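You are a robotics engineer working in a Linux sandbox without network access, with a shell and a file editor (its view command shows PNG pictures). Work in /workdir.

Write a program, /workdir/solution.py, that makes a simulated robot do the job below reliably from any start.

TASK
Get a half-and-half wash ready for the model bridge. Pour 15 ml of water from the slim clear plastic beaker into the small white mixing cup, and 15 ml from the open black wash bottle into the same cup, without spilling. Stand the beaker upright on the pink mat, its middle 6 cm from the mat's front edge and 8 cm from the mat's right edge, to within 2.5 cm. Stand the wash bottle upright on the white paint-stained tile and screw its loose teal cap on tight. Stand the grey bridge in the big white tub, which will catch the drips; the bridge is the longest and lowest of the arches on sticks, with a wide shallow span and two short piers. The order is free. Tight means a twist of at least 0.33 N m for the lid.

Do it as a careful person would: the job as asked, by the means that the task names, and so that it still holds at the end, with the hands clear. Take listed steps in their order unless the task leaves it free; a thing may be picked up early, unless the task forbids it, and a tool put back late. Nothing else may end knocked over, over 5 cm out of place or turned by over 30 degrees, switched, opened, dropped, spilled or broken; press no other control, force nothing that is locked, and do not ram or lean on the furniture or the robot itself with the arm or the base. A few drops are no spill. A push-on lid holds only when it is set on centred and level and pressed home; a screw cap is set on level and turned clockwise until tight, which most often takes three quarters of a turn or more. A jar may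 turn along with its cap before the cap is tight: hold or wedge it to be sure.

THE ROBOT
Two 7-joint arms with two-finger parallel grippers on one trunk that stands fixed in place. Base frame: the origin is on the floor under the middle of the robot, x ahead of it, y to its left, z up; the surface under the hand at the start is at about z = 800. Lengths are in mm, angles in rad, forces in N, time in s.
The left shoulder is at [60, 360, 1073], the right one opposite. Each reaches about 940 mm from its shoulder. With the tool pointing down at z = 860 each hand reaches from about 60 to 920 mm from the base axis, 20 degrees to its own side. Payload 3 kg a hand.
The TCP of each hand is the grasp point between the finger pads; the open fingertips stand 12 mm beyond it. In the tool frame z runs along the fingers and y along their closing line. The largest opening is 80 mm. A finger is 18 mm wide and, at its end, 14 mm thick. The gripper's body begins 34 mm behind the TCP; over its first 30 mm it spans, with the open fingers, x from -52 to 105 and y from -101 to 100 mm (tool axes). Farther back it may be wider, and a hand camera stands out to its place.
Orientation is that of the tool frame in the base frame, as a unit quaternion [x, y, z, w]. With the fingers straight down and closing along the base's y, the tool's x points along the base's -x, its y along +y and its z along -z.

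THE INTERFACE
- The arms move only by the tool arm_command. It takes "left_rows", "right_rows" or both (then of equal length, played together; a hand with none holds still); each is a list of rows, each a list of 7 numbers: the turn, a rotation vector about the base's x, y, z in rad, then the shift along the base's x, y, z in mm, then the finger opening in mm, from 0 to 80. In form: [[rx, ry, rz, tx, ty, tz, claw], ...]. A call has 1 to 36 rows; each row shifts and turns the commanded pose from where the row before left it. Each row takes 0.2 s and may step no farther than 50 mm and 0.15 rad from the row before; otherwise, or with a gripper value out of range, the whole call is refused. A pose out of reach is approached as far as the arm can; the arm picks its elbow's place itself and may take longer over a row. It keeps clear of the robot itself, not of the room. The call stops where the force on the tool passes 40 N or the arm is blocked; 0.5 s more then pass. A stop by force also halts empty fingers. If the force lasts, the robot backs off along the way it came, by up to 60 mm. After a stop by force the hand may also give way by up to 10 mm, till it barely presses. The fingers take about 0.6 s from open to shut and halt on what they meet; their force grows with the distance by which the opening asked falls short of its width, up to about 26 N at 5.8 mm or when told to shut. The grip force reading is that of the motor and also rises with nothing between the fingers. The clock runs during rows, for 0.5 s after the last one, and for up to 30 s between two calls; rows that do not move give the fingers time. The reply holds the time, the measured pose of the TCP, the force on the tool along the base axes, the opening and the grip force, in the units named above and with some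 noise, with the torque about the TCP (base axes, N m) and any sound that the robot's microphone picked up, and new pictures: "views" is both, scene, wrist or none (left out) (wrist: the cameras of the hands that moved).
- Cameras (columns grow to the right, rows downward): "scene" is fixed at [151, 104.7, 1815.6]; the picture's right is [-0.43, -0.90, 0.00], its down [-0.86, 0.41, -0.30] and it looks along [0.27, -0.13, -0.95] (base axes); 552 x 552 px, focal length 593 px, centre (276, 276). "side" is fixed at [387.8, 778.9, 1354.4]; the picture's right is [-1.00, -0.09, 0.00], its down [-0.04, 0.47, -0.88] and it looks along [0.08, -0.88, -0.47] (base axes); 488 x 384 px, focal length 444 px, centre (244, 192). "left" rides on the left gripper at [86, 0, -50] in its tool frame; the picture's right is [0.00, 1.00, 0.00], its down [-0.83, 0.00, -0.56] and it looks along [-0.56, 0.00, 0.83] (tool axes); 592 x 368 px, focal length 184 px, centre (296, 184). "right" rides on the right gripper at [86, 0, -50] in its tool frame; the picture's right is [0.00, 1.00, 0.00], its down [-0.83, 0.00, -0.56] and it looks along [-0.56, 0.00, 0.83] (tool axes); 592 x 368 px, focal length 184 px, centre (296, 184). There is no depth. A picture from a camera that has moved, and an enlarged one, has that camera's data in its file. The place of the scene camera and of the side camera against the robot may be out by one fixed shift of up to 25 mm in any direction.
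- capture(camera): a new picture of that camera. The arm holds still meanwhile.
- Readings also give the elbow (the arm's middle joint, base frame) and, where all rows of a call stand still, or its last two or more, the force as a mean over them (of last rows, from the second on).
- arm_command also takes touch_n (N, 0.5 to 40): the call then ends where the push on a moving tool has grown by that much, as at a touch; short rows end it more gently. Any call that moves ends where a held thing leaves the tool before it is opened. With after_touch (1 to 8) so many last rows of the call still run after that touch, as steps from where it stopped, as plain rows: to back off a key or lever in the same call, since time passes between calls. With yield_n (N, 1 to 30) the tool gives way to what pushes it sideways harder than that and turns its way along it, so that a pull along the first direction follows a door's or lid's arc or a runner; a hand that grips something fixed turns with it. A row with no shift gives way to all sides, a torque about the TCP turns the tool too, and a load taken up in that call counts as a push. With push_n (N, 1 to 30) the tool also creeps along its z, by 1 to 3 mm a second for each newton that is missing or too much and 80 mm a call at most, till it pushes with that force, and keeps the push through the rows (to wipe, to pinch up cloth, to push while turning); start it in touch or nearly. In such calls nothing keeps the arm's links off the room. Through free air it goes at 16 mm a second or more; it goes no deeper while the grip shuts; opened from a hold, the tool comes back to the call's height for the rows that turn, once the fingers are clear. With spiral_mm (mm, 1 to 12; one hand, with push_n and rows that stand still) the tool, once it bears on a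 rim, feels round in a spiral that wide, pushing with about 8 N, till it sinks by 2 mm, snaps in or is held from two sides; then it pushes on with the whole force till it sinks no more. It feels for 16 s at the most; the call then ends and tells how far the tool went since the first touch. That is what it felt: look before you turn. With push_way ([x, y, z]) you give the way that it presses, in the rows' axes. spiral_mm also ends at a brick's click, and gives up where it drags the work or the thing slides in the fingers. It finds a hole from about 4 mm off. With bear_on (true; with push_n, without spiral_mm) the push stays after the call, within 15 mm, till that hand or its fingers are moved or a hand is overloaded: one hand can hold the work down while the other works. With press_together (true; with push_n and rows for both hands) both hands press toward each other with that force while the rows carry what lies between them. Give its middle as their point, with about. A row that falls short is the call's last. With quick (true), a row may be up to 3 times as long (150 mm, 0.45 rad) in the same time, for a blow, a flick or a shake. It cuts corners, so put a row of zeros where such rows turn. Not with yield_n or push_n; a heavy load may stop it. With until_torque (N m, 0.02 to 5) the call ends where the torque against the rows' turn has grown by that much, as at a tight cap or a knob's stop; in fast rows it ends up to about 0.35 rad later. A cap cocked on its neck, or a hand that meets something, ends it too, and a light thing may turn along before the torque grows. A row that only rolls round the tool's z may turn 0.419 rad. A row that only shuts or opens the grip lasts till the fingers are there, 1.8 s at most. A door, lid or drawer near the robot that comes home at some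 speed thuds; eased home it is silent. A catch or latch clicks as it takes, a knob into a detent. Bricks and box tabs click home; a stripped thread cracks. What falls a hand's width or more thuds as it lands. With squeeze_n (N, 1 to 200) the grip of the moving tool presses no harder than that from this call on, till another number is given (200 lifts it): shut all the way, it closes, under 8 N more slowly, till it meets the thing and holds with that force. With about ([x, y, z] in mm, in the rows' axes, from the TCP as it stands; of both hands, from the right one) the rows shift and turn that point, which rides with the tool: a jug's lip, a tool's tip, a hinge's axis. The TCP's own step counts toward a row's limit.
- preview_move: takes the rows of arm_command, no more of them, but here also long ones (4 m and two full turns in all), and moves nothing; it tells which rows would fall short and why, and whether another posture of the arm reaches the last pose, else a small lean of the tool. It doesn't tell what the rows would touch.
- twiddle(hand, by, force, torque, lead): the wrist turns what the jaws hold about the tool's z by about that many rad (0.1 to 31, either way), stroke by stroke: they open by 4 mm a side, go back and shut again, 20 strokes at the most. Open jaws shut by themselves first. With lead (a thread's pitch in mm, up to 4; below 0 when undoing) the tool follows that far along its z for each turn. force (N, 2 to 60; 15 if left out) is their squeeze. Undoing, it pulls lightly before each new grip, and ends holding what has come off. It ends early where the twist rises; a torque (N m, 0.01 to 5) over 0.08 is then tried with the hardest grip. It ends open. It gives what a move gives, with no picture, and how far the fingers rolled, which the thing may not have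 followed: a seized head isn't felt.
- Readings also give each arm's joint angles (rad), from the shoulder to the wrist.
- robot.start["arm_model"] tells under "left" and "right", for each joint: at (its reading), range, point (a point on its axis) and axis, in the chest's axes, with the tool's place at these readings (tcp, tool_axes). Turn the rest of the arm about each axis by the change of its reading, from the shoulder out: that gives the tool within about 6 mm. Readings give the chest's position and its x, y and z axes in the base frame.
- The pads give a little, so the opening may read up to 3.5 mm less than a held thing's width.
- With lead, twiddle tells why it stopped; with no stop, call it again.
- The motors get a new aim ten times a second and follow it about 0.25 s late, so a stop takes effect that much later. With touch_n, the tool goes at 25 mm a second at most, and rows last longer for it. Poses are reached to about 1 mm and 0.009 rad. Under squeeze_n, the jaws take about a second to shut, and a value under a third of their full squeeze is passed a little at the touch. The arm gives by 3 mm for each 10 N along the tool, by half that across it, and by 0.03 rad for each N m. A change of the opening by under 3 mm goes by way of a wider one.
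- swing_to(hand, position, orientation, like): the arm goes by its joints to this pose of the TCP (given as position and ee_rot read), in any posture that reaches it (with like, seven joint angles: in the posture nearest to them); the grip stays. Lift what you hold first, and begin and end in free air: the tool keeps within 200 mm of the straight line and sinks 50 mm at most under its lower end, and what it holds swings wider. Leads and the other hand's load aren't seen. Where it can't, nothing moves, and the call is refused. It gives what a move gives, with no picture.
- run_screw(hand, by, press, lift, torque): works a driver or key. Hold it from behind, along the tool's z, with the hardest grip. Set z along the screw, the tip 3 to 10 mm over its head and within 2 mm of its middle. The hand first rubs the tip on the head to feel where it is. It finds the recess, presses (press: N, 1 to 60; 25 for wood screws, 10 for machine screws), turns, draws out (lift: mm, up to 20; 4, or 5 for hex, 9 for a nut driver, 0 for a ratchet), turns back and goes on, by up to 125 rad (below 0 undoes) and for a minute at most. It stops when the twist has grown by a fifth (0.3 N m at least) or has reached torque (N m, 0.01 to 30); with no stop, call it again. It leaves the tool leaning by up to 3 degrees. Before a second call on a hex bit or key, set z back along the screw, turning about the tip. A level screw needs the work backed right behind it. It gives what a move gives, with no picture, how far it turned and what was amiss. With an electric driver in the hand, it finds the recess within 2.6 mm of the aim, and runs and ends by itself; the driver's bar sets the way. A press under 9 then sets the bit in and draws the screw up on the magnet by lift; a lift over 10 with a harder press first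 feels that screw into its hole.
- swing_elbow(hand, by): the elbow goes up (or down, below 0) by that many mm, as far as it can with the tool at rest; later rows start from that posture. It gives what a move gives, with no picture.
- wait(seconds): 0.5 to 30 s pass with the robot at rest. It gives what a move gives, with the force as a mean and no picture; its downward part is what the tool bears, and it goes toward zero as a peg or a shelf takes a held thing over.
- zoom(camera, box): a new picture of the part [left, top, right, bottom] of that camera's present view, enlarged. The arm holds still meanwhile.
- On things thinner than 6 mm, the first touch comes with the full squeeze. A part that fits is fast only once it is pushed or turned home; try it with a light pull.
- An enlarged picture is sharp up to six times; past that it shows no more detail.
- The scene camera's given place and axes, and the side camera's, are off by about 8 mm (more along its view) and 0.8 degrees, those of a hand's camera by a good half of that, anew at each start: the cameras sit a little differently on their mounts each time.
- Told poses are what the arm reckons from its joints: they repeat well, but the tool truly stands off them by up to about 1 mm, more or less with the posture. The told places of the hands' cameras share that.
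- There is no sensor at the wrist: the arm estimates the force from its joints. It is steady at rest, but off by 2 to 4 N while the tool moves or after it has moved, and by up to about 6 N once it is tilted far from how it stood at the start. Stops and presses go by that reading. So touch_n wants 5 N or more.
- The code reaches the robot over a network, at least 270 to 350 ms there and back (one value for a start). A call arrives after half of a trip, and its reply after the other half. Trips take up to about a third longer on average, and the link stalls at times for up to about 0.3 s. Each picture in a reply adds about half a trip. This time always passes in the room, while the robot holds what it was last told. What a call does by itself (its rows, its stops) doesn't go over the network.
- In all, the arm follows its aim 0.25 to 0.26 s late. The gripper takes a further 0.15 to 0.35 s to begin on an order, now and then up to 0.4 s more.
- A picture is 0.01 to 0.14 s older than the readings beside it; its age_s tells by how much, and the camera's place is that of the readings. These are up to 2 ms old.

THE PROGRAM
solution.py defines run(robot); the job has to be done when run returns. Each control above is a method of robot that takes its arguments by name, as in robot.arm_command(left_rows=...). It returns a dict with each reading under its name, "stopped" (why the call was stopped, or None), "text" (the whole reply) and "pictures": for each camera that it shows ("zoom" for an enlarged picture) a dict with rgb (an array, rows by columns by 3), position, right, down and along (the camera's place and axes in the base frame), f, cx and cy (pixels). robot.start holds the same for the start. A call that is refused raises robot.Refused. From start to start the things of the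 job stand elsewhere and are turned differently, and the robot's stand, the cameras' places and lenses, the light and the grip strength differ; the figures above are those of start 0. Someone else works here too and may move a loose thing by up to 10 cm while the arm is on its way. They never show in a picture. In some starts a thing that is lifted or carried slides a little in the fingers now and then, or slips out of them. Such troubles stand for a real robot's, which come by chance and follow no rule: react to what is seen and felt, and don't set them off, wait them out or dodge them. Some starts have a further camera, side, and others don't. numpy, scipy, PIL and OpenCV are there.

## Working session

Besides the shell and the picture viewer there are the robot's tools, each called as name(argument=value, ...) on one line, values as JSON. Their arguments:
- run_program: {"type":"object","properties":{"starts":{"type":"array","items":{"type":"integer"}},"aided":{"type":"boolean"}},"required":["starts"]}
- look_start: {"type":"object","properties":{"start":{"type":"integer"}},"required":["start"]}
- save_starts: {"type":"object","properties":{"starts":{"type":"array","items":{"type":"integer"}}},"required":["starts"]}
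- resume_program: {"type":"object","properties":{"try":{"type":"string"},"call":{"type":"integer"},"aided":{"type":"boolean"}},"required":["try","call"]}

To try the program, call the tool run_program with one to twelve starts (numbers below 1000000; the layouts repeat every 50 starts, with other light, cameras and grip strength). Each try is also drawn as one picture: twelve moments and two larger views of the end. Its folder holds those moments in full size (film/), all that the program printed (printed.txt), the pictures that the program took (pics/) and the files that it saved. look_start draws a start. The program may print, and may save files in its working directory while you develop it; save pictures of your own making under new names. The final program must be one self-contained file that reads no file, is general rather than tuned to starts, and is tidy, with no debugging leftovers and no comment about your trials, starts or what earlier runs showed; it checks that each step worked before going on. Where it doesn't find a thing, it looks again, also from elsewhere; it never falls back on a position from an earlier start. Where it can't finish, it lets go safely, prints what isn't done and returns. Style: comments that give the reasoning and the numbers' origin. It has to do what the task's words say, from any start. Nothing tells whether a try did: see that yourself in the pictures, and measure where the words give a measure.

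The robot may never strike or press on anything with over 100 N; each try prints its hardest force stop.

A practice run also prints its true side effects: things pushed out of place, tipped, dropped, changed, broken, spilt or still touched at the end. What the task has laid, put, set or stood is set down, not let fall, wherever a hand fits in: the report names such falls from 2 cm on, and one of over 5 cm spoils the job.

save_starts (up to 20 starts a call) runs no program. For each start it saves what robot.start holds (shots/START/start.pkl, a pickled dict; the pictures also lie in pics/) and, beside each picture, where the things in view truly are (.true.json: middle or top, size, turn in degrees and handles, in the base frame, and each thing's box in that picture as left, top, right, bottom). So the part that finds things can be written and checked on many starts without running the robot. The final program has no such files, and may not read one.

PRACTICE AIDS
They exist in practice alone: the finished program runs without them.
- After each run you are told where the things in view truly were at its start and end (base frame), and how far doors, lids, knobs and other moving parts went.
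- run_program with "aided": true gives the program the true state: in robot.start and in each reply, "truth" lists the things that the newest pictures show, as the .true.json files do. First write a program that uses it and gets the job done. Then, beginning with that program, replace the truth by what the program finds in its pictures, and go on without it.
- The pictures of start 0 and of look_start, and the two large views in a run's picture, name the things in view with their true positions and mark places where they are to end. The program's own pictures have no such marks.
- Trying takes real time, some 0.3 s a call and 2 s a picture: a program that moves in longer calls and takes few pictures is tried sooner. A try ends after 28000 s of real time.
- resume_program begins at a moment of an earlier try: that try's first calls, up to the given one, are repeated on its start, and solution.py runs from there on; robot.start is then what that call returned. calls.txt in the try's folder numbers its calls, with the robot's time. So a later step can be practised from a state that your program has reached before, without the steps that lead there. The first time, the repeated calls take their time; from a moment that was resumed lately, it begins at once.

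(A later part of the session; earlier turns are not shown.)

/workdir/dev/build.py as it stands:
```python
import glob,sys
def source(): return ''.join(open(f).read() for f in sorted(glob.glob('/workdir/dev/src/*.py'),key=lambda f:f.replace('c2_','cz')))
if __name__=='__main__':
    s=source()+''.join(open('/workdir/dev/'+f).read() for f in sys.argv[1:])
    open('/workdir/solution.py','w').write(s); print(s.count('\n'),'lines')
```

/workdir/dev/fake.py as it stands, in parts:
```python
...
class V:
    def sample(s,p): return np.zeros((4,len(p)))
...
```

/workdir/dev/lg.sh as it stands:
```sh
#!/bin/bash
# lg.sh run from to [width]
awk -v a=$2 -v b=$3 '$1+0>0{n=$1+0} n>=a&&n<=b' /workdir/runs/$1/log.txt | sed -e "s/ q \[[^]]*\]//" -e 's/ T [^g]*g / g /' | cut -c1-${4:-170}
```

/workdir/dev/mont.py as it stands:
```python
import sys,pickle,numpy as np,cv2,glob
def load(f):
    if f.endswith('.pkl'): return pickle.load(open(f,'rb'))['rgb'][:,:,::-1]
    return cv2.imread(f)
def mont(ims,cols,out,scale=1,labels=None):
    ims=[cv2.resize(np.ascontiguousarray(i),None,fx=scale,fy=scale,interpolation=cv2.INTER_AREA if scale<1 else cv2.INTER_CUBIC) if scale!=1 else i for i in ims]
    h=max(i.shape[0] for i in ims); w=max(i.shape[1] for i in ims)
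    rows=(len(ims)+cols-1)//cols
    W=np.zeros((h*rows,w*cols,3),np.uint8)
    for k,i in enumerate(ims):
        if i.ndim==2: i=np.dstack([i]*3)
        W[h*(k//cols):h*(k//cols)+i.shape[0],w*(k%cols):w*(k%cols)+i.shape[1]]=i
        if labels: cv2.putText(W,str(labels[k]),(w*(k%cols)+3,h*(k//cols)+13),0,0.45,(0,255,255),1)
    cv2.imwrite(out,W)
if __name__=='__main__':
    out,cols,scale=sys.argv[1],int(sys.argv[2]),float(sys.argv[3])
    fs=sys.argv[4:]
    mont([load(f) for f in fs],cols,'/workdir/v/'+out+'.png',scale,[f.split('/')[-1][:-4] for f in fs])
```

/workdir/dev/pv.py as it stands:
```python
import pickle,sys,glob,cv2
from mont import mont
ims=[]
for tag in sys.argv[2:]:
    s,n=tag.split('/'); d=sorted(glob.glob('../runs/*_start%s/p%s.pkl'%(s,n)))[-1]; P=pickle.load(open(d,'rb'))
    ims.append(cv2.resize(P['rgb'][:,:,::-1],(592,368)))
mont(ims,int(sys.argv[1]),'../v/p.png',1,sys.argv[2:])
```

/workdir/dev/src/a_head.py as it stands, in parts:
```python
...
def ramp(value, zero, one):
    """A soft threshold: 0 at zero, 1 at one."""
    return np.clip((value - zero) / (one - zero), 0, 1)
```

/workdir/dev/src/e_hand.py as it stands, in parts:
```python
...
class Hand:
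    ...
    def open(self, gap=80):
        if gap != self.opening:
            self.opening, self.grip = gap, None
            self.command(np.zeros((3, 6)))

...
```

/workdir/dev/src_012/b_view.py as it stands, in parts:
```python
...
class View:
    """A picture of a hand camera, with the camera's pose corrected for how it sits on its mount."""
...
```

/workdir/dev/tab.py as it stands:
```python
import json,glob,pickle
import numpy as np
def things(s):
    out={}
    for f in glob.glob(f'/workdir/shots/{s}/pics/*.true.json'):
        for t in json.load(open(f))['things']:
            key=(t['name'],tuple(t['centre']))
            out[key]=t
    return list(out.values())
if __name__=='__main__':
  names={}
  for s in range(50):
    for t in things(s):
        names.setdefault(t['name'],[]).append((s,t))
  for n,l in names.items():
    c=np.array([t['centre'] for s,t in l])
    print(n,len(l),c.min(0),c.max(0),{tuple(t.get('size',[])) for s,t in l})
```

```bash
cd /workdir/dev; bash lg.sh 021_start178 96 120 230 | grep -v "plan \|search"; for r in $(ls -d ../runs/*_start152 ../runs/*_start166); do echo $r; grep -B3 -m1 "left the tool\|recover" $r/log.txt | sed -e "s/ q \[[^]]*\]//" | cut -c1-220; done
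```

```text
96 start_thread/seat/lower l 240.2 [329.7, 60.9, 894.4] F [-1.1, 0.6, -0.2] g 32.6 40.6 stopped in row 4 (left hand): touch CAP[329  61 888]-120.0/0
97 close_bottle/start_thread/turn l 243.1 [329.9, 59.8, 893.2] F [-1.2, 0.1, 8.9] g 32.6 41.1  CAP[330  60 887]105.0/0
98 start_thread/grip_anew/open l 245.4 [329.9, 59.7, 893.2] F [-0.3, 0.7, -0.5] g 46.7 0.1 
99 start_thread/grip_anew/turn l 247.9 [329.7, 60.6, 890.7] F [-0.3, 0.5, 1.2] g 46.7 0.0 
100 start_thread/grip_anew/go l 249.4 [329.6, 60.7, 892.7] F [-0.3, 1.4, -0.4] g 46.7 0.0 
101 start_thread/grip_anew/shut l 251.4 [329.5, 60.7, 892.8] F [0.7, 0.3, -0.6] g 32.3 40.6  BOTTLE[330  60 845]-127.0/1 CAP[330  61 887]105.0/1
102 close_bottle/start_thread/turn l 254.4 [329.9, 59.7, 891.6] F [-0.8, 0.3, 5.3] g 32.3 40.4  BOTTLE[329  59 845]-162.0/0 CAP[329  59 886]-30.0/0
103 start_thread/grip_anew/open l 256.7 [329.7, 59.6, 891.6] F [-1.0, 0.8, -1.2] g 46.4 0.4  BOTTLE[324  64 845]-161.0/1 CAP[325  64 886]-29.0/1
104 start_thread/grip_anew/turn l 259.3 [329.4, 60.8, 889.0] F [0.1, 0.7, -0.8] g 46.4 0.1  BOTTLE[324  65 845]-161.0/0 CAP[324  65 886]-29.0/0
105 start_thread/grip_anew/go l 260.8 [329.4, 60.6, 891.6] F [0.8, 1.8, -0.5] g 46.4 0.0 
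106 start_thread/grip_anew/shut l 262.8 [329.4, 60.7, 891.6] F [0.0, 1.8, -0.6] g 32.6 41.2  BOTTLE[324  63 846]-161.0/2 CAP[324  61 887]-29.0/2
107 close_bottle/start_thread/turn l 265.8 [329.4, 59.8, 891.1] F [-3.1, -1.3, 9.6] g 32.6 40.0  BOTTLE[334  63 845]104.0/2 CAP[333  64 886]-164.0/2
108 close_bottle/start_thread/go l 267.6 [329.1, 61.4, 908.8] F [-1.9, 0.2, -1.3] g 32.6 40.3  BOTTLE[334  64 863]104.0/2 CAP[333  65 904]-164.0/2
109 close_bottle/start_thread/go l 269.1 [329.3, 59.5, 910.8] F [-0.3, 0.7, -1.2] g 32.6 40.6  BOTTLE[335  63 865]104.0/2 CAP[333  64 906]-164.0/2
110 close_bottle/start_thread/picture l  HELD [ 6.1 -1.4  1.1] tilt 2/-1
111 close_bottle/start_thread/go l 271.9 [329.6, 59.3, 995.9] F [-0.3, -0.5, 0.1] g 32.6 40.5  BOTTLE[335  62 950]104.0/2 CAP[334  63 991]-164.0/2
112 close_bottle/tighten/go l 275.0 [430.8, 0.1, 1072.2] F [-0.4, -1.6, -1.0] g 32.6 40.2  BOTTLE[ 432    6 1026]149.0/2 CAP[ 431    6 1067]-119.0/2
113 close_bottle/tighten/swing r 278.3 [496.7, -114.5, 1014.8] F [0.9, -1.9, 2.8] g 80.0 0.1 
114 close_bottle/tighten/go r 281.0 [431.3, -2.9, 1015.1] F [2.3, -1.4, 0.8] g 80.0 0.0 
115 close_bottle/tighten/shut r 283.3 [432.9, -3.0, 1014.8] F [7.0, 2.2, 1.0] g 43.2 39.6  BOTTLE[ 429    4 1026]149.0/2 CAP[ 428    4 1067]-119.0/2
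116 close_bottle/tighten/turn l 285.4 [427.6, -0.8, 1071.7] F [-7.9, -1.5, 1.1] g 32.6 39.8  BOTTLE[ 431    3 1026]148.0/2 CAP[ 430    4 1067]-140.0/2
117 close_bottle/tighten/turn l 287.5 [427.3, 0.9, 1071.2] F [-12.1, 3.3, 0.6] g 32.3 39.5  CAP[ 431    5 1066]-161.0/2
118 close_bottle/tighten/turn l 290.0 [425.9, 3.3, 1071.3] F [-15.6, 10.9, 3.3] g 32.3 39.8  BOTTLE[ 430    6 1026]114.0/2
119 close_bottle/tighten/turn l 292.6 [426.6, 6.4, 1071.2] F [-15.7, 19.9, 4.1] g 32.3 39.8  BOTTLE[ 430    8 1025]93.0/4 CAP[ 433    7 1066]157.0/4
120 close_bottle/tighten/turn l 294.7 [432.4, 7.3, 1073.5] F [-0.7, 2.5, -1.0] g 33.0 41.3 stopped in row 6 (right hand): the held thing left the tool BOTTLE[ 418   16 1034]63.0/33 CAP[ 437    5 1068]124.0/33
../runs/016_start152
115 close_bottle/start_thread/picture l  HELD [-0.3  1.1  0.7] tilt 0/0
116 close_bottle/start_thread/go l 280.5 [332.1, -64.5, 997.5] F [-2.0, -2.4, -2.4] T 0.06 0.16 g 32.6 31.7  BOTTLE[331 -64 950]139.0/0 CAP[331 -64 991]-60.0/0
    plan left ['meet', 'view'] 9 0.2s [[120.0, 0.0], [15.0, 0.0]]
117 close_bottle/tighten/go l 283.2 [396.3, -21.8, 1046.3] F [0.4, -0.4, -0.2] T -0.04 0.08 g 0.0 24.8 stopped in row 9 (left hand): the held thing left the tool heard: thud BOTTLE[353 -42 845]157.0/0 CAP[353 -42 886]-41
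../runs/016_start166
129 seat/tap/go l 289.0 [435.5, 72.6, 914.2] F [-0.4, 1.1, -0.6] T 0.01 -0.04 g 32.7 28.0  CAP[437  73 908]-29.0/0
130 seat/tap/go l 290.5 [435.5, 76.3, 914.0] F [-0.7, 0.5, -0.3] T -0.02 -0.02 g 32.7 27.6  CAP[437  76 908]-29.0/0
131 seat/tap/lower l 292.4 [436.0, 76.8, 904.5] F [-1.3, 0.3, 0.5] T 0.06 0.02 g 32.7 28.1 stopped in row 5 (left hand): touch CAP[438  77 898]-29.0/1
132 recover/go l 294.3 [435.4, 76.5, 959.3] F [-1.5, -0.9, -1.9] T 0.04 0.02 g 32.7 27.3  CAP[437  77 953]-29.0/0
```

```bash
cd /workdir/dev; for r in ../runs/020_* ../runs/021_*; do echo $r; grep "start_thread/turn\|start_thread/grip_anew/open\|start_thread/picture" $r/log.txt | sed -e "s/ q \[[^]]*\]//" -e 's/ T \([^ ]*\) \([^ ]*\) g [^A-Z]*/ T \1 \2 /' -e 's/CAP.*//' -e 's/[a-z_]*\/[a-z_]*\///' | cut -c1-130; done 2>&1 | head -90; ls -d ../runs/*166*
```

```text
../runs/020_start156
../runs/020_start164
../runs/020_start165
../runs/021_start169
95 turn l 234.2 [369.6, 13.9, 893.2] F [2.4, -0.5, 7.1] T 0.01 0.09 
96 open l 236.4 [369.6, 14.0, 893.3] F [0.4, -0.5, -3.0] T -0.09 0.06 
100 turn l 245.3 [370.0, 14.2, 891.1] F [1.2, -0.7, 3.5] T 0.05 -0.03 BOTTLE[370  14 845]132.0/0 
101 open l 248.0 [370.1, 14.2, 891.2] F [0.6, -0.4, -3.2] T 0.07 0.02 BOTTLE[373   9 845]132.0/0 
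105 turn l 257.0 [370.6, 13.4, 890.6] F [3.4, -2.5, 9.5] T 0.1 0.13 BOTTLE[365  12 845]2.0/2 
108 picture l  HELD [-5.6  2.4  2.3] tilt 3/-0
../runs/021_start170
97 turn l 236.8 [380.7, -150.9, 893.7] F [-0.4, 0.2, 9.8] T -0.2 -0.07 BOTTLE[ 382 -150  845]159.0/0 
98 open l 239.1 [380.9, -150.8, 893.8] F [0.7, 0.1, 0.4] T -0.16 -0.11 
102 turn l 248.1 [380.2, -151.7, 893.0] F [0.0, -1.4, 8.2] T 0.03 0.09 BOTTLE[ 379 -154  845]131.0/0 
103 open l 250.4 [380.1, -151.8, 893.1] F [0.0, 0.9, 1.1] T 0.03 0.12 
107 turn l 259.3 [382.1, -150.9, 892.3] F [1.8, -0.6, 6.6] T 0.1 -0.01 BOTTLE[ 384 -148  845]9.0/1 
110 picture l  HELD [3.5 0.3 0.2] tilt 1/-0
../runs/021_start171
97 turn l 227.5 [329.8, -75.7, 893.4] F [-1.3, 1.4, 7.9] T -0.17 -0.03 
98 open l 229.5 [329.8, -75.6, 893.4] F [-0.7, 2.0, 1.1] T -0.14 0.0 
102 turn l 238.2 [330.0, -76.5, 891.7] F [-1.5, 0.2, 8.6] T 0.05 0.02 
103 open l 240.5 [330.0, -76.4, 891.8] F [-2.1, -0.5, -1.1] T -0.1 -0.04 
107 turn l 249.2 [331.1, -76.9, 891.4] F [1.4, 0.4, 8.1] T -0.06 -0.03 BOTTLE[331 -77 845]164.0/0 
110 picture l  HELD [0.8 0.5 0.5] tilt 1/-0
../runs/021_start173
100 turn l 237.3 [382.0, 77.0, 892.8] F [0.0, -1.8, 5.8] T 0.08 -0.02 
101 open l 239.6 [382.0, 76.9, 892.9] F [0.1, -1.3, 1.5] T 0.14 -0.06 
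105 turn l 248.2 [382.7, 76.8, 891.2] F [1.8, -1.8, 8.4] T 0.07 -0.05 
106 open l 250.5 [383.0, 76.8, 891.3] F [1.5, -1.3, 1.7] T 0.05 -0.02 BOTTLE[387  71 845]11.0/0 
110 turn l 259.4 [382.9, 76.4, 890.5] F [1.8, -0.2, 11.3] T 0.1 -0.06 BOTTLE[377  74 846]-85.0/3 
112 picture l  HELD [-6.2  2.4  2.5] tilt 4/-0
../runs/021_start174
163 turn l 398.1 [325.9, 44.5, 894.1] F [0.5, 0.8, 8.1] T -0.01 -0.08 
164 open l 400.4 [325.9, 44.2, 894.3] F [0.7, -0.8, -1.4] T -0.01 0.01 
168 turn l 409.2 [327.6, 44.6, 893.7] F [1.6, 1.5, 8.3] T 0.02 -0.01 BOTTLE[328  45 845]-115.0/1 
169 open l 411.4 [327.5, 44.6, 893.7] F [1.5, 0.0, -1.1] T 0.01 0.09 BOTTLE[327  46 845]-115.0/0 
173 turn l 420.2 [326.5, 44.9, 892.9] F [1.0, -0.2, 8.9] T -0.02 0.06 BOTTLE[326  44 845]154.0/0 
176 picture l  HELD [-1.3  0.3 -1. ] tilt 0/-0
../runs/021_start175
101 turn l 260.0 [541.4, -241.4, 893.1] F [-2.8, 0.9, 8.1] T 0.0 -0.03 BOTTLE[ 542 -242  845]144.0/1 
102 open l 262.3 [541.4, -241.3, 893.2] F [-1.6, 1.0, 0.0] T -0.05 -0.11 BOTTLE[ 542 -242  845]144.0/0 
106 turn l 271.0 [541.4, -240.2, 891.7] F [-2.0, 1.7, 7.5] T -0.07 -0.1 BOTTLE[ 541 -239  845]118.0/1 
107 open l 273.2 [541.5, -240.1, 891.7] F [-0.4, 0.3, -0.2] T -0.06 -0.1 BOTTLE[ 535 -237  845]117.0/1 
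111 turn l 282.1 [540.9, -241.4, 891.0] F [-2.2, -0.7, 9.5] T 0.03 -0.04 BOTTLE[ 544 -239  846]-6.0/4 
114 picture l  HELD [ 3.6 -2.5  1.5] tilt 4/0
../runs/021_start176
97 turn l 237.4 [327.8, 102.2, 893.9] F [-0.9, -0.1, 5.9] T 0.08 0.17 
98 open l 239.6 [327.8, 102.3, 893.9] F [-1.0, 0.6, -0.8] T 0.02 0.15 
102 turn l 248.5 [328.5, 103.1, 892.6] F [0.2, 1.0, 5.7] T 0.04 0.18 
103 open l 250.8 [328.6, 103.2, 892.7] F [0.0, 0.8, 1.1] T 0.01 0.22 
107 turn l 259.6 [328.5, 102.1, 891.3] F [-1.5, 1.3, 8.5] T 0.01 0.3 
110 picture l  HELD [-0.5 -0.3  0.7] tilt 0/-0
../runs/021_start177
108 turn l 267.2 [388.0, -166.3, 896.3] F [-0.2, -1.8, 6.6] T -0.02 0.1 BOTTLE[ 388 -167  845]21.0/2
109 open l 269.4 [387.9, -166.3, 896.3] F [0.3, 1.9, 1.0] T -0.03 0.04 BOTTLE[ 387 -168  845]21.0/0 
113 turn l 278.2 [389.6, -165.6, 895.4] F [-0.2, 3.9, 7.9] T -0.04 0.11 BOTTLE[ 389 -162  845]-18.0/1 
114 open l 280.5 [389.6, -165.6, 895.5] F [0.9, 0.7, 0.1] T -0.05 0.06 BOTTLE[ 388 -161  845]-18.0/0 
118 turn l 289.5 [388.7, -167.5, 894.7] F [-0.5, -2.3, 9.3] T 0.09 -0.01 BOTTLE[ 390 -171  845]-103.0/2 
121 picture l  HELD [-2.8 -0.8 -2.3] tilt 2/0
../runs/021_start178
97 turn l 243.1 [329.9, 59.8, 893.2] F [-1.2, 0.1, 8.9] T -0.22 -0.14 
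98 open l 245.4 [329.9, 59.7, 893.2] F [-0.3, 0.7, -0.5] T -0.15 -0.13 
102 turn l 254.4 [329.9, 59.7, 891.6] F [-0.8, 0.3, 5.3] T -0.21 -0.09 BOTTLE[329  59 845]-162.0/0 
103 open l 256.7 [329.7, 59.6, 891.6] F [-1.0, 0.8, -1.2] T -0.22 -0.1 BOTTLE[324  64 845]-161.0/1 
107 turn l 265.8 [329.4, 59.8, 891.1] F [-3.1, -1.3, 9.6] T -0.08 -0.13 BOTTLE[334  63 845]104.0/2 
110 picture l  HELD [ 6.1 -1.4  1.1] tilt 2/-1
../runs/021_start179
93 turn l 223.9 [328.7, -77.0, 893.2] F [-0.2, -2.7, 7.6] T 0.15 -0.08 BOTTLE[329 -78 845]159.0/0 
94 open l 226.2 [328.8, -76.9, 893.2] F [1.2, -1.1, 0.1] T 0.14 0.02 
98 turn l 235.4 [329.3, -76.4, 891.5] F [1.4, 1.1, 8.6] T 0.08 0.04 BOTTLE[329 -76 845]146.0/1 
99 open l 237.4 [329.3, -76.3, 891.5] F [0.2, 0.0, 0.4] T 0.09 0.09 BOTTLE[328 -76 845]146.0/0 
103 turn l 246.3 [328.2, -76.6, 891.2] F [0.4, -1.1, 7.8] T 0.12 0.08 
106 picture l  HELD [-0.1 -0.5  0.7] tilt 0/-0
../runs/016_start166
```

```bash
cd /workdir/dev; for r in ../runs/021_*; do echo $r; grep "tighten/turn\|tighten/shut\|tighten/grip_anew/shut" $r/log.txt | sed -e "s/ q \[[^]]*\]//" -e 's/[a-z_]*\/[a-z_]*\///' -e 's/BOTTLE\[[^]]*\]/B/' -e 's/CAP\[[^]]*\]/C/' -e 's/ [0-9.]* \[[^]]*\] F/ F/'| cut -c1-110; done 2>&1 | head -120; grep -n -B3 -A1 "left the tool" ../runs/016_start166/log.txt | sed -e "s/ q \[[^]]*\]//" | cut -c1-250
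```

```text
../runs/021_start169
114 shut r F [-1.9, -2.2, 0.5] T -0.06 0.4 g 43.2 43.0  B32.0/3 C-72.0/3
115 turn l F [6.9, -2.2, -5.3] T 0.66 -0.11 g 32.4 44.3 
116 turn l F [7.9, -11.2, -5.3] T 0.74 -0.18 g 32.2 43.0  B16.0/2 C-113.0/2
120 shut l F [-2.4, -1.9, -4.3] T 0.09 0.37 g 32.8 44.7  B17.0/0 C-112.0/0
../runs/021_start170
115 shut r F [2.9, 5.1, 0.0] T -0.07 0.43 g 43.0 42.9  C-119.0/1
116 turn l F [-2.9, -2.3, -0.7] T 0.31 -0.16 g 32.4 44.7  B52.0/1
117 turn l F [-4.9, -1.6, -0.7] T 0.77 -0.7 g 32.4 45.4 
118 turn l F [-10.1, 6.3, 0.5] T 0.59 -0.24 g 32.4 44.9  B20.0/2 C179.0/2
122 shut l F [1.7, -0.7, 0.5] T -0.07 0.42 g 32.4 45.0 
../runs/021_start171
115 shut r F [-2.4, 5.5, -5.9] T -0.16 0.15 g 43.0 27.3 
116 turn l F [-0.4, 1.1, -2.3] T 0.27 -0.17 g 33.0 26.5  B-157.0/1 C-126.0/1
117 turn l F [-2.6, 1.1, -2.0] T 0.63 -0.55 g 32.8 27.2  B-166.0/0 C-140.0/0
118 turn l F [-3.3, 2.8, 0.1] T 0.62 -0.48 g 33.0 27.1 
122 shut l F [0.3, 0.8, 0.9] T -0.18 0.11 g 32.5 27.0 
../runs/021_start173
117 shut r F [-2.7, -1.8, 0.3] T 0.09 0.16 g 42.5 23.9  B-39.0/3 C-42.0/3
118 turn l F [7.1, 2.2, 0.5] T 0.46 -0.19 g 32.6 24.2  C-63.0/3
119 turn l F [7.2, 0.8, -0.5] T 0.58 -0.44 g 32.9 23.7  B-46.0/2 C-76.0/2
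123 shut l F [-1.2, -1.1, 1.6] T -0.02 -0.05 g 32.6 24.1 
../runs/021_start174
181 shut r F [-0.4, -2.7, 2.4] T -0.02 -0.16 g 42.3 40.0 
182 turn l F [3.0, 1.3, 0.7] T 0.53 -0.63 g 32.8 39.7 
183 turn l F [4.6, 1.9, -1.3] T 0.7 -1.19 g 32.5 39.9 
187 shut l F [0.6, -0.4, -1.5] T -0.03 -0.27 g 32.8 40.0  B-149.0/1 C-103.0/1
../runs/021_start175
119 shut r F [-5.2, 0.6, 0.9] T -0.06 -0.11 g 43.9 22.8 
120 turn l F [2.9, -0.1, -1.8] T 0.24 -0.67 g 32.6 23.2  B90.0/2 C26.0/3
121 turn l F [1.3, 2.2, -0.3] T 0.46 -1.01 g 32.6 23.0  C5.0/2
122 turn l F [-4.0, -1.8, -0.2] T 0.27 -0.62 g 32.6 22.8  B65.0/3 C-14.0/3
123 turn l F [-7.3, -6.2, 0.2] T 0.38 -0.77 g 32.0 22.9  B57.0/3 C-22.0/3
124 turn l F [-12.4, -10.2, 2.1] T 0.23 -0.5 g 27.9 23.2  B56.0/4 C-22.0/4
125 turn l F [-18.4, -10.3, 5.7] T 0.04 -0.69 g 19.0 22.9  B58.0/9 C-21.0/9
../runs/021_start176
115 shut r F [-1.8, -3.1, 1.6] T 0.08 -0.17 g 43.2 31.0 
116 turn l F [-0.8, -0.1, -2.3] T 0.61 -0.81 g 32.6 31.2 
117 turn l F [-0.5, -2.1, -2.4] T 0.3 -0.52 g 32.5 30.6 
118 turn l F [0.0, -4.3, -3.2] T 0.9 -1.06 g 32.5 30.5  C179.0/0
119 turn l F [3.0, -3.2, -2.7] T 0.64 -0.82 g 32.8 31.5  B135.0/0 C166.0/0
123 shut l F [-2.6, -1.8, 0.0] T 0.0 -0.34 g 32.8 31.0 
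../runs/021_start177
126 shut r F [-0.4, -0.7, 2.1] T -0.09 -0.01 g 43.3 32.8 
127 turn l F [2.2, 1.3, 0.6] T 0.52 -0.42 g 32.6 32.7  B-74.0/1 C-112.0/1
128 turn l F [7.7, 0.3, -1.4] T 0.62 -0.72 g 32.6 32.7 
132 shut l F [-0.3, -3.6, 1.0] T 0.04 -0.21 g 32.9 32.8  B-88.0/1 C-129.0/1
../runs/021_start178
115 shut r F [7.0, 2.2, 1.0] T -0.06 -0.11 g 43.2 39.6  B149.0/2 C-119.0/2
116 turn l F [-7.9, -1.5, 1.1] T 0.35 -0.68 g 32.6 39.8  B148.0/2 C-140.0/2
117 turn l F [-12.1, 3.3, 0.6] T 0.64 -1.01 g 32.3 39.5  C-161.0/2
118 turn l F [-15.6, 10.9, 3.3] T 0.37 -0.71 g 32.3 39.8  B114.0/2
119 turn l F [-15.7, 19.9, 4.1] T 0.76 -0.76 g 32.3 39.8  B93.0/4 C157.0/4
120 turn l F [-0.7, 2.5, -1.0] T -0.06 0.08 g 33.0 41.3 stopped in row 6 (right hand): the held thing left the
121 turn l F [-0.4, 1.4, 0.0] T -0.05 0.11 g 33.0 41.0  B41.0/33 C102.0/33
125 shut l F [-0.7, 0.5, 0.9] T -0.05 0.15 g 0.0 31.3 
../runs/021_start179
111 shut r F [-2.1, -1.8, 4.1] T 0.1 -0.54 g 43.0 28.3 
112 turn l F [1.7, -1.1, -1.2] T 0.61 -0.96 g 32.8 28.9 
113 turn l F [-1.8, 1.5, -1.6] T 0.97 -1.25 g 32.8 28.6  B41.0/1 C-177.0/1
117 shut l F [1.1, -0.1, 0.2] T 0.09 -0.58 g 32.6 28.9 
```

```bash
cd /workdir/dev; ls ../runs/016_start152 | grep -v "pkl$"; cat ../runs/016_start152/printed.txt | tail -5 | cut -c1-300; cat ../runs/016_start166/printed.txt | tail -5| cut -c1-300; grep -n "g 0.0\|g 0\.[0-9] " ../runs/016_start166/log.txt | sed -e "s/ q \[[^]]*\]//" | cut -c1-250; grep -l "left the tool" ../runs/*/log.txt
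```

```text
calls.txt
film
film.png
log.txt
pics
printed.txt
solution.py
stroke [   1.3   -0.2  -12.6 -134.7   -0.2]
stroke [   1.1   -1.   -12.5 -135.    -0.1]
foot -0.07110953
Trouble: the capped bottle is not between the fingers
twists [0.2 0.6 0.7]
stroke [   0.    -1.   -11.9 -134.9   -0.2]
Trouble: the cap is not between the fingers
Trouble: the cap is not in sight
Trouble: the cap is not in sight
Not done: cap the bottle and stand it on the tile
238:183 close_bottle/start_thread/go l 418.5 [432.0, 74.5, 909.0] F [-0.8, -0.7, -1.3] T 0.03 -0.01 g 0.0 18.4  CAP[433  72 886]-62.0/0
../runs/016_start152/log.txt
../runs/021_start175/log.txt
../runs/021_start177/log.txt
../runs/021_start178/log.txt
```

```bash
cd /workdir/dev; cat ../runs/021_start174/printed.txt | cut -c1-250; bash lg.sh 021_start174 26 36 250 | grep -v search; grep -n "efus" ../runs/021_start174/calls.txt | head; sed -n 28,34p ../runs/021_start174/calls.txt | cut -c1-400
```

```text
Trouble: it found no way there; nothing moved
Trouble: it found no way there; nothing moved
Trouble: it found no way there; nothing moved
bo 71.7:6.8 | bo 75.2:13.0 | bo 75.1:14.4 | be 51.4:4.9 | be 56.4:13.4 | be 55.8:14.1 | 
26 fetch/take/swing r 59.4 [479.3, -379.4, 1032.1] F [1.3, 0.9, 0.9] g 80.0 0.0 
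    plan right ['home'] 2 0.1s [[120.0, 10.0]]
27 recover/park/swing r 62.5 [249.3, -680.2, 1100.3] F [0.5, -0.4, -0.3] g 80.0 0.0 
    plan left [0, 1, 2, 3] 11 0.3s [[180.0, 10.0], [100.0, 15.0], [260.0, 22.0], [170.0, 12.0]]
28 survey/tour/swing l 65.1 [359.4, 120.0, 1100.1] F [0.4, -0.5, -1.0] g 80.0 0.0 
29 survey/tour/go l 66.5 [360.8, 120.3, 1100.1] F [0.4, -0.2, -0.5] g 80.0 0.1 
30 survey/tour/picture l 
31 survey/tour/go l 70.5 [418.7, 178.8, 1039.9] F [-0.5, -0.3, -0.9] g 80.0 0.1 
32 survey/tour/picture l 
33 survey/tour/go l 76.3 [418.7, 331.0, 1039.9] F [0.7, 0.3, 0.7] g 80.0 0.1 
34 survey/tour/picture l 
35 survey/tour/go l 80.4 [399.4, 359.3, 1099.5] F [1.0, 0.7, 1.0] g 80.0 0.1 
36 survey/tour/picture l 
    plan left ['home'] 2 0.1s [[240.0, 10.0]]
28 65.1 s swing_to
29 66.5 s arm_command
30 66.8 s capture
31 70.5 s arm_command
32 70.8 s capture
33 76.3 s arm_command
34 76.7 s capture
```

```bash
cd /workdir/dev; grep -n "plan\|take/swing" ../runs/021_start174/log.txt | grep -v "home\|\[0, 1" | head -30 | cut -c1-260; grep -m3 "search bottle\|search cup\|search beaker" ../runs/021_start174/log.txt; ls ../runs/021_start174/state*; cat fake.py | head -80
```

```text
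35:    plan right ['hover', 'upright', 'above'] 17 2.7s [[330.0, 62.0], [315.0, 62.0], [330.0, 62.0]]
36:26 fetch/take/swing r 59.4 [479.3, -379.4, 1032.1] q [0.05, -0.07, 0.19, 2.31, -0.64, 1.46, -0.19] F [1.3, 0.9, 0.9] T 0.03 -0.17 g 80.0 0.0 
69:    plan right ['hover', 'upright', 'above'] 17 2.5s [[330.0, 62.0], [315.0, 62.0], [330.0, 62.0]]
70:48 fetch/take/swing r 114.2 [480.2, -380.3, 1037.9] q [0.08, -0.09, 0.17, 2.31, -0.66, 1.46, -0.17] F [2.6, 1.1, 0.3] T 0.01 -0.08 g 80.0 0.0 
103:    plan right ['hover', 'upright', 'above'] 17 2.6s [[330.0, 62.0], [315.0, 62.0], [330.0, 62.0]]
104:70 fetch/take/swing r 168.8 [471.5, -379.5, 1017.9] q [-0.14, -0.06, 0.36, 2.31, -0.58, 1.45, -0.25] F [1.5, 0.6, 0.1] T 0.0 0.16 g 80.0 0.1 
137:    plan right ['hover', 'upright', 'above'] 17 2.6s [[270.0, 62.0], [300.0, 62.0], [285.0, 62.0]]
138:92 fetch/take/swing r 223.7 [538.1, -356.3, 1055.0] q [-0.04, 0.21, 0.21, 1.84, -0.35, 1.76, -0.07] F [0.8, 0.9, 2.6] T 0.01 0.02 g 80.0 0.1 
139:93 fetch/take/swing r 226.9 [348.2, 105.5, 944.7] q [0.86, 0.88, 0.47, 1.24, -0.62, 2.18, -0.22] F [3.3, 0.9, 0.9] T -0.04 -0.33 g 80.0 0.1 
151:    plan right ['upright', 'above'] 11 0.5s [[300.0, 62.0], [285.0, 62.0]]
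167:    plan right ['above'] 4 0.1s [[330.0, 62.0]]
176:    plan right ['hover', 'upright', 'above'] 17 1.8s [[165.0, 62.0], [135.0, 62.0], [255.0, 62.0]]
177:120 fetch/take/swing r 297.6 [498.9, -180.2, 944.9] q [0.19, 0.55, 0.0, 1.73, 0.42, 1.87, 0.36] F [-1.4, -1.5, 2.4] T 0.02 -0.15 g 80.0 0.1 
190:    plan right ['upright', 'above'] 12 0.3s [[135.0, 62.0], [255.0, 62.0]]
208:    plan right ['above'] 6 0.1s [[45.0, 62.0]]
219:    plan left ['hover', 'sight', 'meet', 'view'] 35 2.5s [[195.0, 0.0], [210.0, 0.0], [120.0, 0.0], [30.0, 0.0]]
220:148 fetch/take/swing l 369.2 [428.3, 184.5, 939.6] q [-0.77, -0.58, 1.27, 2.63, 0.76, 0.86, 0.16] F [0.5, 1.7, -0.3] T 0.02 -0.12 g 80.0 0.1 
232:    plan left ['sight', 'meet'] 15 0.2s [[195.0, 0.0], [90.0, 0.0]]
256:    plan left ['meet', 'view'] 10 0.1s [[120.0, 0.0], [15.0, 0.0]]
258:    plan right ['beside'] 8 0.1s [[-45.0, -90.0]]
272:    plan left ['view'] 4 0.1s [[15.0, 0.0]]
277:    plan left ['above'] 3 0.0s [[0.0, 0.0]]
289:    plan left ['peer'] 5 0.1s [[30.0, 60.0]]
295:    plan left ['mouth', 'hover', 'beside', 'hang'] inf 0.1s None
296:    plan right ['mouth', 'hover', 'beside', 'hang'] inf 0.1s None
297:    plan left ['mouth', 'hover', 'beside', 'hang'] inf 0.1s None
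298:    plan right ['mouth', 'hover', 'beside', 'hang'] inf 0.1s None
299:    plan left ['mouth', 'hover', 'beside', 'hang'] 20 1.0s [[-75.0, 55.0], [-60.0, 35.0], [-240.0, 35.0], [-255.0, -22.0]]
300:    plan left ['mouth', 'hover', 'above'] 18 0.1s [[15.0, 25.0], [-14.0, 35.0], [30.0, 35.0]]
301:203 draw_bridge_out/take/swing l 496.4 [548.7, 248.8, 969.6] q [-0.37, -0.11, 0.58, 2.59, -0.51, 0.28, -2.2] F [0.5, 3.8, -0.6] T -0.05 -0.01 g 79.8 0.1 
    search bottle 10 33959 [348.1  31.7 800. ] 0 0.95 err [ 0.1 -1.3]
    search cup 10 33590 [425. -35. 800.] 0 0.94 err [ 0. -2.]
    search beaker 10 33213 [ 427.4 -160.6  800. ] 0 0.99 err [ 0.4 -1.6]
../runs/021_start174/state024.pkl
../runs/021_start174/state047.pkl
../runs/021_start174/state069.pkl
../runs/021_start174/state091.pkl
../runs/021_start174/state119.pkl
../runs/021_start174/state147.pkl
../runs/021_start174/state198.pkl
../runs/021_start174/state236.pkl
"""kinematic fake robot: checks control flow and planning, with true places in place of pictures"""
import os; os.environ['OMP_NUM_THREADS']='1'; os.environ['OPENBLAS_NUM_THREADS']='1'
import pickle,time,sys
from build import source
exec(source())
from tab import things
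np.set_printoptions(precision=2,suppress=True,linewidth=170)
NAMES={'slop tub':'tub','palette tile':'tile','wash bottle':'bottle','mixing cup':'cup','water beaker':'beaker'}
class Fake:
    class Refused(Exception): pass
    def __init__(s,n):
        s.start=pickle.load(open(f'/workdir/shots/{n}/start.pkl','rb')); s.t=0; s.worst=(9,'')
    def reply(s,h,q,stopped=None):
        p,M,_,_=h.chain.forward(q[None])
        return {h.side+'_position':p[0],h.side+'_ee_rot':Rotation.from_matrix(M[0]).as_quat(),h.side+'_joint angles':q,'stopped':stopped,h.side+'_finger_gap':h.grip.width if h.grip else h.opening,h.side+'_ft_torque':[0,0,1 if h.grip and h.grip.pitch==0 else 0]}
    def arm_command(s,**kw):
        h=s.job.hands['right_rows' in kw]; rows=np.array(kw[h.side+'_rows']); q=h.joints(); p=h.read('position'); M=h.axes()
        assert len(rows)<=36 and norm(rows[:,3:6]).max()<=50,rows
        for r in rows:
            roll=norm(np.cross(r[:3],M[:,2]))<.01
            assert norm(r[:3])<=(0.419 if roll else .15),r
            p=p+r[3:6]; M=Rotation.from_rotvec(r[:3]).as_matrix()@M; x,y,z=M.T
            q,e=h.chain.follow(q[None],np.r_[p,np.degrees(np.arctan2(y[0],-y[1])),np.degrees(np.arctan2(x[2],-z[2]))][None],3); q=q[0]
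            s.worst=min(s.worst,(round(float(h.chain.margin(q[None])[0]),2),sys._getframe(4).f_code.co_name))
        s.t+=len(rows)*.2+.9
        return s.reply(h,q,'touch' if 'touch_n' in kw else None)
    def swing_to(s,hand,position,orientation,like):
        h=s.job.hands[hand=='right']; s.t+=1+1.4*np.abs(h.joints()-like).max(); return s.reply(h,np.array(like))
class V:
    def sample(s,p): return np.zeros((4,len(p)))
Hand.view=lambda s,p=None:V(); Hand.picture=lambda s:None; Hand.close_up=lambda s,*a:V()
fit_circle=lambda v,m,*a:(m,17,1)
def sim(n,seed=0):
    r=Fake(n); J=r.job=Job(r); T=things(n); rng=np.random.default_rng(seed*100+n); out=[]
    global read_level,print
    read_level=lambda v,c:15+J.bottle.poured
    c=at_height(np.array([t for t in T if t['name']=='craft mat'][0]['centre'])-[300,470,0],800)
    for h in J.hands: h.go(np.array([360,190*h.sign,1100,180,10]))
    J.room=Room(c,J.loose+[J.bridge]); k=[len(J.tour(h)) for h in J.hands]; J.calibrated=True
    if k!=[4,4]: out.append(f'tour{k}')
    for t in T:
        if t['name'] in NAMES and t['centre'][0]<c[0]+150: getattr(J,NAMES[t['name']]).place=at_height(t['centre'],800)
    J.cap.place=c+[-180,620,0]
    for t in J.loose: t.seen=True
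    if seed:
      for t in rng.permutation(J.loose)[:3]:
        for _ in range(50):
            p=t.place+rng.uniform(50,100)*unit(rng.uniform(0,360))
            if p[0]>c[0]-270+min(t.radius,55) and J.room.distance(p[None],(t,))[0]>min(t.radius,60)+10: t.place=p; break
    J.survey=lambda:None
    J.look=lambda h,t:False
    J.bridge.search=lambda *a:(c+[309,637.7,7],256.,1) if J.bridge.place is None else (J.bridge.place,J.bridge.yaw,1)
    mk=J.make_room; J.make_room=lambda t:(out.append('room:'+t.name),mk(t))
    P=print; print=lambda *a:out.append(str(a[1])) if a[0]=='Trouble:' else None
    t0=time.time()
    for st in (J.pour_wash,J.pour_water,J.stand_beaker,J.close_bottle,J.stand_bridge):
        if not attempt(J,st): out.append('FAILED '+st.__name__)
    print=P; print(n,seed,'t %.0f cpu %.0f'%(r.t,time.time()-t0),r.worst,*dict.fromkeys(out),sep=' | ',flush=True)
    return J
if __name__=='__main__':
    for n in eval(sys.argv[1]):
        try: sim(n,int(sys.argv[2]))
        except Exception as e: import builtins; print=builtins.print; print(n,sys.argv[2],"EXC",repr(e)[:150],flush=True)
```

```bash
cd /workdir/dev; for s in 169 170; do grep -n "search tile\|TILE\|close_bottle/look\|close_bottle/set_down" ../runs/021_start$s/log.txt | sed -e "s/ q \[[^]]*\]//" | tail -9 | cut -c1-220; done
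```

```text
45:    search tile 1 25 [ 324.9 -132.6  800. ] 30 1.00 err [-0.1  0.4]
171:126 close_bottle/look/picture l  HELD [7.2 0.3 1.4] tilt 1/-0
172:    search tile 1 25 [ 324.5 -132.4  800. ] 30 0.99 err [-0.5  0.6]
174:127 close_bottle/set_down/go l 301.5 [324.5, -132.2, 1003.7] F [0.2, 0.2, -3.7] T -0.01 -0.06 g 32.8 44.9  BOTTLE[ 325 -139  959]2.0/0 CAP[ 325 -139  999]-127.0/0
175:128 close_bottle/set_down/lower l 308.4 [324.5, -132.8, 897.4] F [-0.2, -1.5, -2.3] T 0.03 0.03 g 32.8 44.7 stopped in row 30 (left hand): touch BOTTLE[ 325 -140  852]1.0/1 CAP[ 325 -140  893]-128.0/1
176:129 close_bottle/set_down/open l 310.3 [324.6, -132.8, 897.4] F [-0.6, -1.2, -2.9] T 0.01 0.04 g 61.6 0.0  BOTTLE[ 315 -140  852]1.0/0 CAP[ 315 -140  892]-128.0/0
177:130 close_bottle/set_down/go l 312.4 [324.7, -131.7, 1003.5] F [0.2, -1.5, -1.2] T -0.06 0.04 g 61.6 0.0 
178:131 close_bottle/look/picture l 
180:    search tile 1 25 [ 324.3 -132.4  800. ] 30 0.78 err [-0.7  0.6]
133:    search tile 1 25 [432.2  -2.1 800. ] 2 1.00 err [ 0.2 -2.1]
173:127 close_bottle/look/picture l  HELD [-11.7   1.2   1.2] tilt 4/-0
174:    search tile 1 25 [431.3  -0.5 800. ] 2 1.00 err [-0.7 -0.5]
176:128 close_bottle/set_down/go l 305.3 [431.6, -0.6, 1004.0] F [1.3, -0.9, 1.2] T -0.09 -0.06 g 32.4 45.1  BOTTLE[420   0 958]67.0/4 CAP[423   0 998]-133.0/4
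177:129 close_bottle/set_down/lower l 312.0 [431.9, -0.5, 899.3] F [1.0, -0.1, -0.9] T 0.02 -0.04 g 32.4 45.1 stopped in row 29 (left hand): touch BOTTLE[421   1 853]67.0/4 CAP[423   0 893]-133.0/4
178:130 close_bottle/set_down/open l 313.9 [431.9, -0.5, 899.3] F [0.8, 0.0, -1.9] T -0.01 -0.03 g 62.4 0.3  BOTTLE[420  15 852]68.0/2 CAP[420  14 893]-132.0/2
179:131 close_bottle/set_down/go l 315.9 [430.4, -0.4, 1004.2] F [1.4, 0.6, -1.2] T -0.12 -0.15 g 62.4 0.1  BOTTLE[419  17 852]68.0/0 CAP[419  17 892]-133.0/0
180:132 close_bottle/look/picture l 
183:    search tile 1 25 [431.5  -0.9 800. ] 2 0.66 err [-0.5 -0.9]
```

```bash
cd /workdir/dev; for r in ../runs/016_* ../runs/021_*; do echo -n "$(basename $r) "; grep "close_bottle/look/picture.*HELD\|close_bottle/set_down/lower\|close_bottle/set_down/open" $r/log.txt | tail -3 | grep -o "HELD.*\|BOTTLE\[[^]]*\]\| g 3[0-9.]* [0-9.]*" | tr '\n' ' '; echo; done; python3 pv.py 3 170/110 170/127 179/106 2>&1 | tail -2
```

```text
016_start152 HELD [1.2 0.  0.1] tilt 1/0  g 32.6 31.8 BOTTLE[467  55 852] BOTTLE[467  55 852] 
016_start154 HELD [-0.3 -0.4 -1.2] tilt 1/0  g 32.5 41.3 BOTTLE[540 134 852] 
016_start155 HELD [-0.1  0.3 -0.8] tilt 1/-0  g 32.8 41.9 BOTTLE[394  36 852] BOTTLE[394  36 852] 
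016_start156 HELD [-0.4 -0.6 -0. ] tilt 0/0  g 33.0 29.0 BOTTLE[467  89 852] BOTTLE[467  90 852] 
016_start158 HELD [ 2.2 -0.4  1.1] tilt 2/0  g 32.5 43.8 BOTTLE[493 160 853] BOTTLE[496 146 853] 
016_start159 HELD [-0.7 -0.5 -0.4] tilt 1/-0  g 32.4 39.8 BOTTLE[377   9 852] BOTTLE[376   9 852] 
016_start162 HELD [-2.9 -0.2  1.4] tilt 1/0  g 32.9 26.5 BOTTLE[ 387 -217  852] BOTTLE[ 376 -223  852] 
016_start164 HELD [ 0.2  0.2 -0.1] tilt 1/-0  g 32.5 42.7 BOTTLE[445   6 852] BOTTLE[445   5 852] 
016_start165 HELD [ 2.1 -0.3  1.7] tilt 1/-0  g 32.6 29.2 BOTTLE[426 -37 852] BOTTLE[434 -29 852] 
016_start166 
021_start169 HELD [7.2 0.3 1.4] tilt 1/-0  g 32.8 44.7 BOTTLE[ 325 -140  852] BOTTLE[ 315 -140  852] 
021_start170 HELD [-11.7   1.2   1.2] tilt 4/-0  g 32.4 45.1 BOTTLE[421   1 853] BOTTLE[420  15 852] 
021_start171 HELD [-2.4 -0.1  0.2] tilt 0/0  g 32.5 27.6 BOTTLE[483 135 852] 
021_start173 HELD [ 3.  -0.2  1.9] tilt 1/0  g 32.6 24.5 BOTTLE[319 -50 852] BOTTLE[318 -50 852] 
021_start174 HELD [ 0.1 -1.  -1.6] tilt 1/-0  g 32.8 40.0 BOTTLE[470 125 852] BOTTLE[471 125 852] 
021_start175 
021_start176 HELD [1.9 0.2 0.1] tilt 0/0  g 32.8 31.1 BOTTLE[498 177 853] BOTTLE[497 177 853] 
021_start177 HELD [ 5.6 -0.4 -1.3] tilt 1/0  g 32.9 32.7 BOTTLE[373   8 852] BOTTLE[373   8 852] 
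021_start178 
021_start179 HELD [-2.7  0.5  1.2] tilt 0/-0  g 32.6 29.4 BOTTLE[354  92 852] 
```

View /workdir/dev/v/p.png

```text
The path /workdir/dev/v/p.png does not exist. Please provide a valid path.
```

```bash
cd /workdir/dev; cat pv.py; ls /workdir/v 2>/dev/null | head -3
```

```text
import pickle,sys,glob,cv2
from mont import mont
ims=[]
for tag in sys.argv[2:]:
    s,n=tag.split('/'); d=sorted(glob.glob('../runs/*_start%s/p%s.pkl'%(s,n)))[-1]; P=pickle.load(open(d,'rb'))
    ims.append(cv2.resize(P['rgb'][:,:,::-1],(592,368)))
mont(ims,int(sys.argv[1]),'../v/p.png',1,sys.argv[2:])
a.png
b.png
br.png
```

View /workdir/v/p.png

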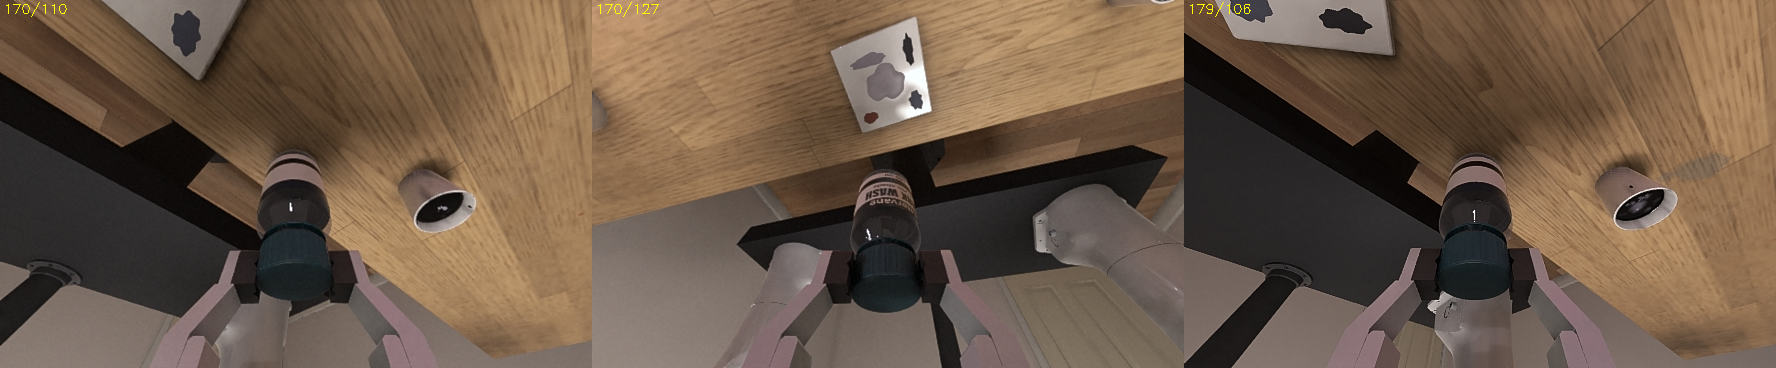

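```bash
cd /workdir/dev; cat > capy.py <<'E'
import pickle,glob,sys
from build import source
exec(source())
np.set_printoptions(precision=2,suppress=True,linewidth=200)
for d in sorted(glob.glob('../runs/0[12][61]_*')):
    for l in open(d+'/log.txt'):
        if 'HELD' in l and ('start_thread/picture' in l or 'close_bottle/look' in l):
            P=pickle.load(open(d+'/p%03d.pkl'%int(l.split()[0]),'rb')); s=P['side']
            v=View(P,P['mount'],P['wood'],80); p=np.array(P['state'][s+'_position']); M=Rotation.from_quat(P['state'][s+'_ee_rot']).as_matrix()
            ys=np.arange(-24,24.1,.5); pts=p+ys[:,None,None]*M[:,1]+np.arange(0,13,2)[:,None]*M[:,2]
            L,B,K,F=v.sample(pts); i=np.abs(ys)<12
            bg=v._maps[310:360,270:322].reshape(-1,4)
            teal=ramp(B-K,.75,.95).mean(1)
            print(d[-8:],'cap L,B,K',np.median(L[i]).round(2),np.percentile(B[i],[10,50]),np.percentile(K[i],[50,90]),'B-K',np.percentile((B-K)[i],[10,50]),'bg',np.percentile(bg[:,1]-bg[:,2],[50,95]),'w',teal.sum()/2//1,'c',(teal@ys/teal.sum()).round(1))
E
python3 capy.py | cut -c1-150
```

```text
Traceback (most recent call last):
  File "/workdir/dev/capy.py", line 6, in <module>
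    for l in open(d+'/log.txt'):
             ~~~~^^^^^^^^^^^^^^
FileNotFoundError: [Errno 2] No such file or directory: '../runs/011_start0/log.txt'
```

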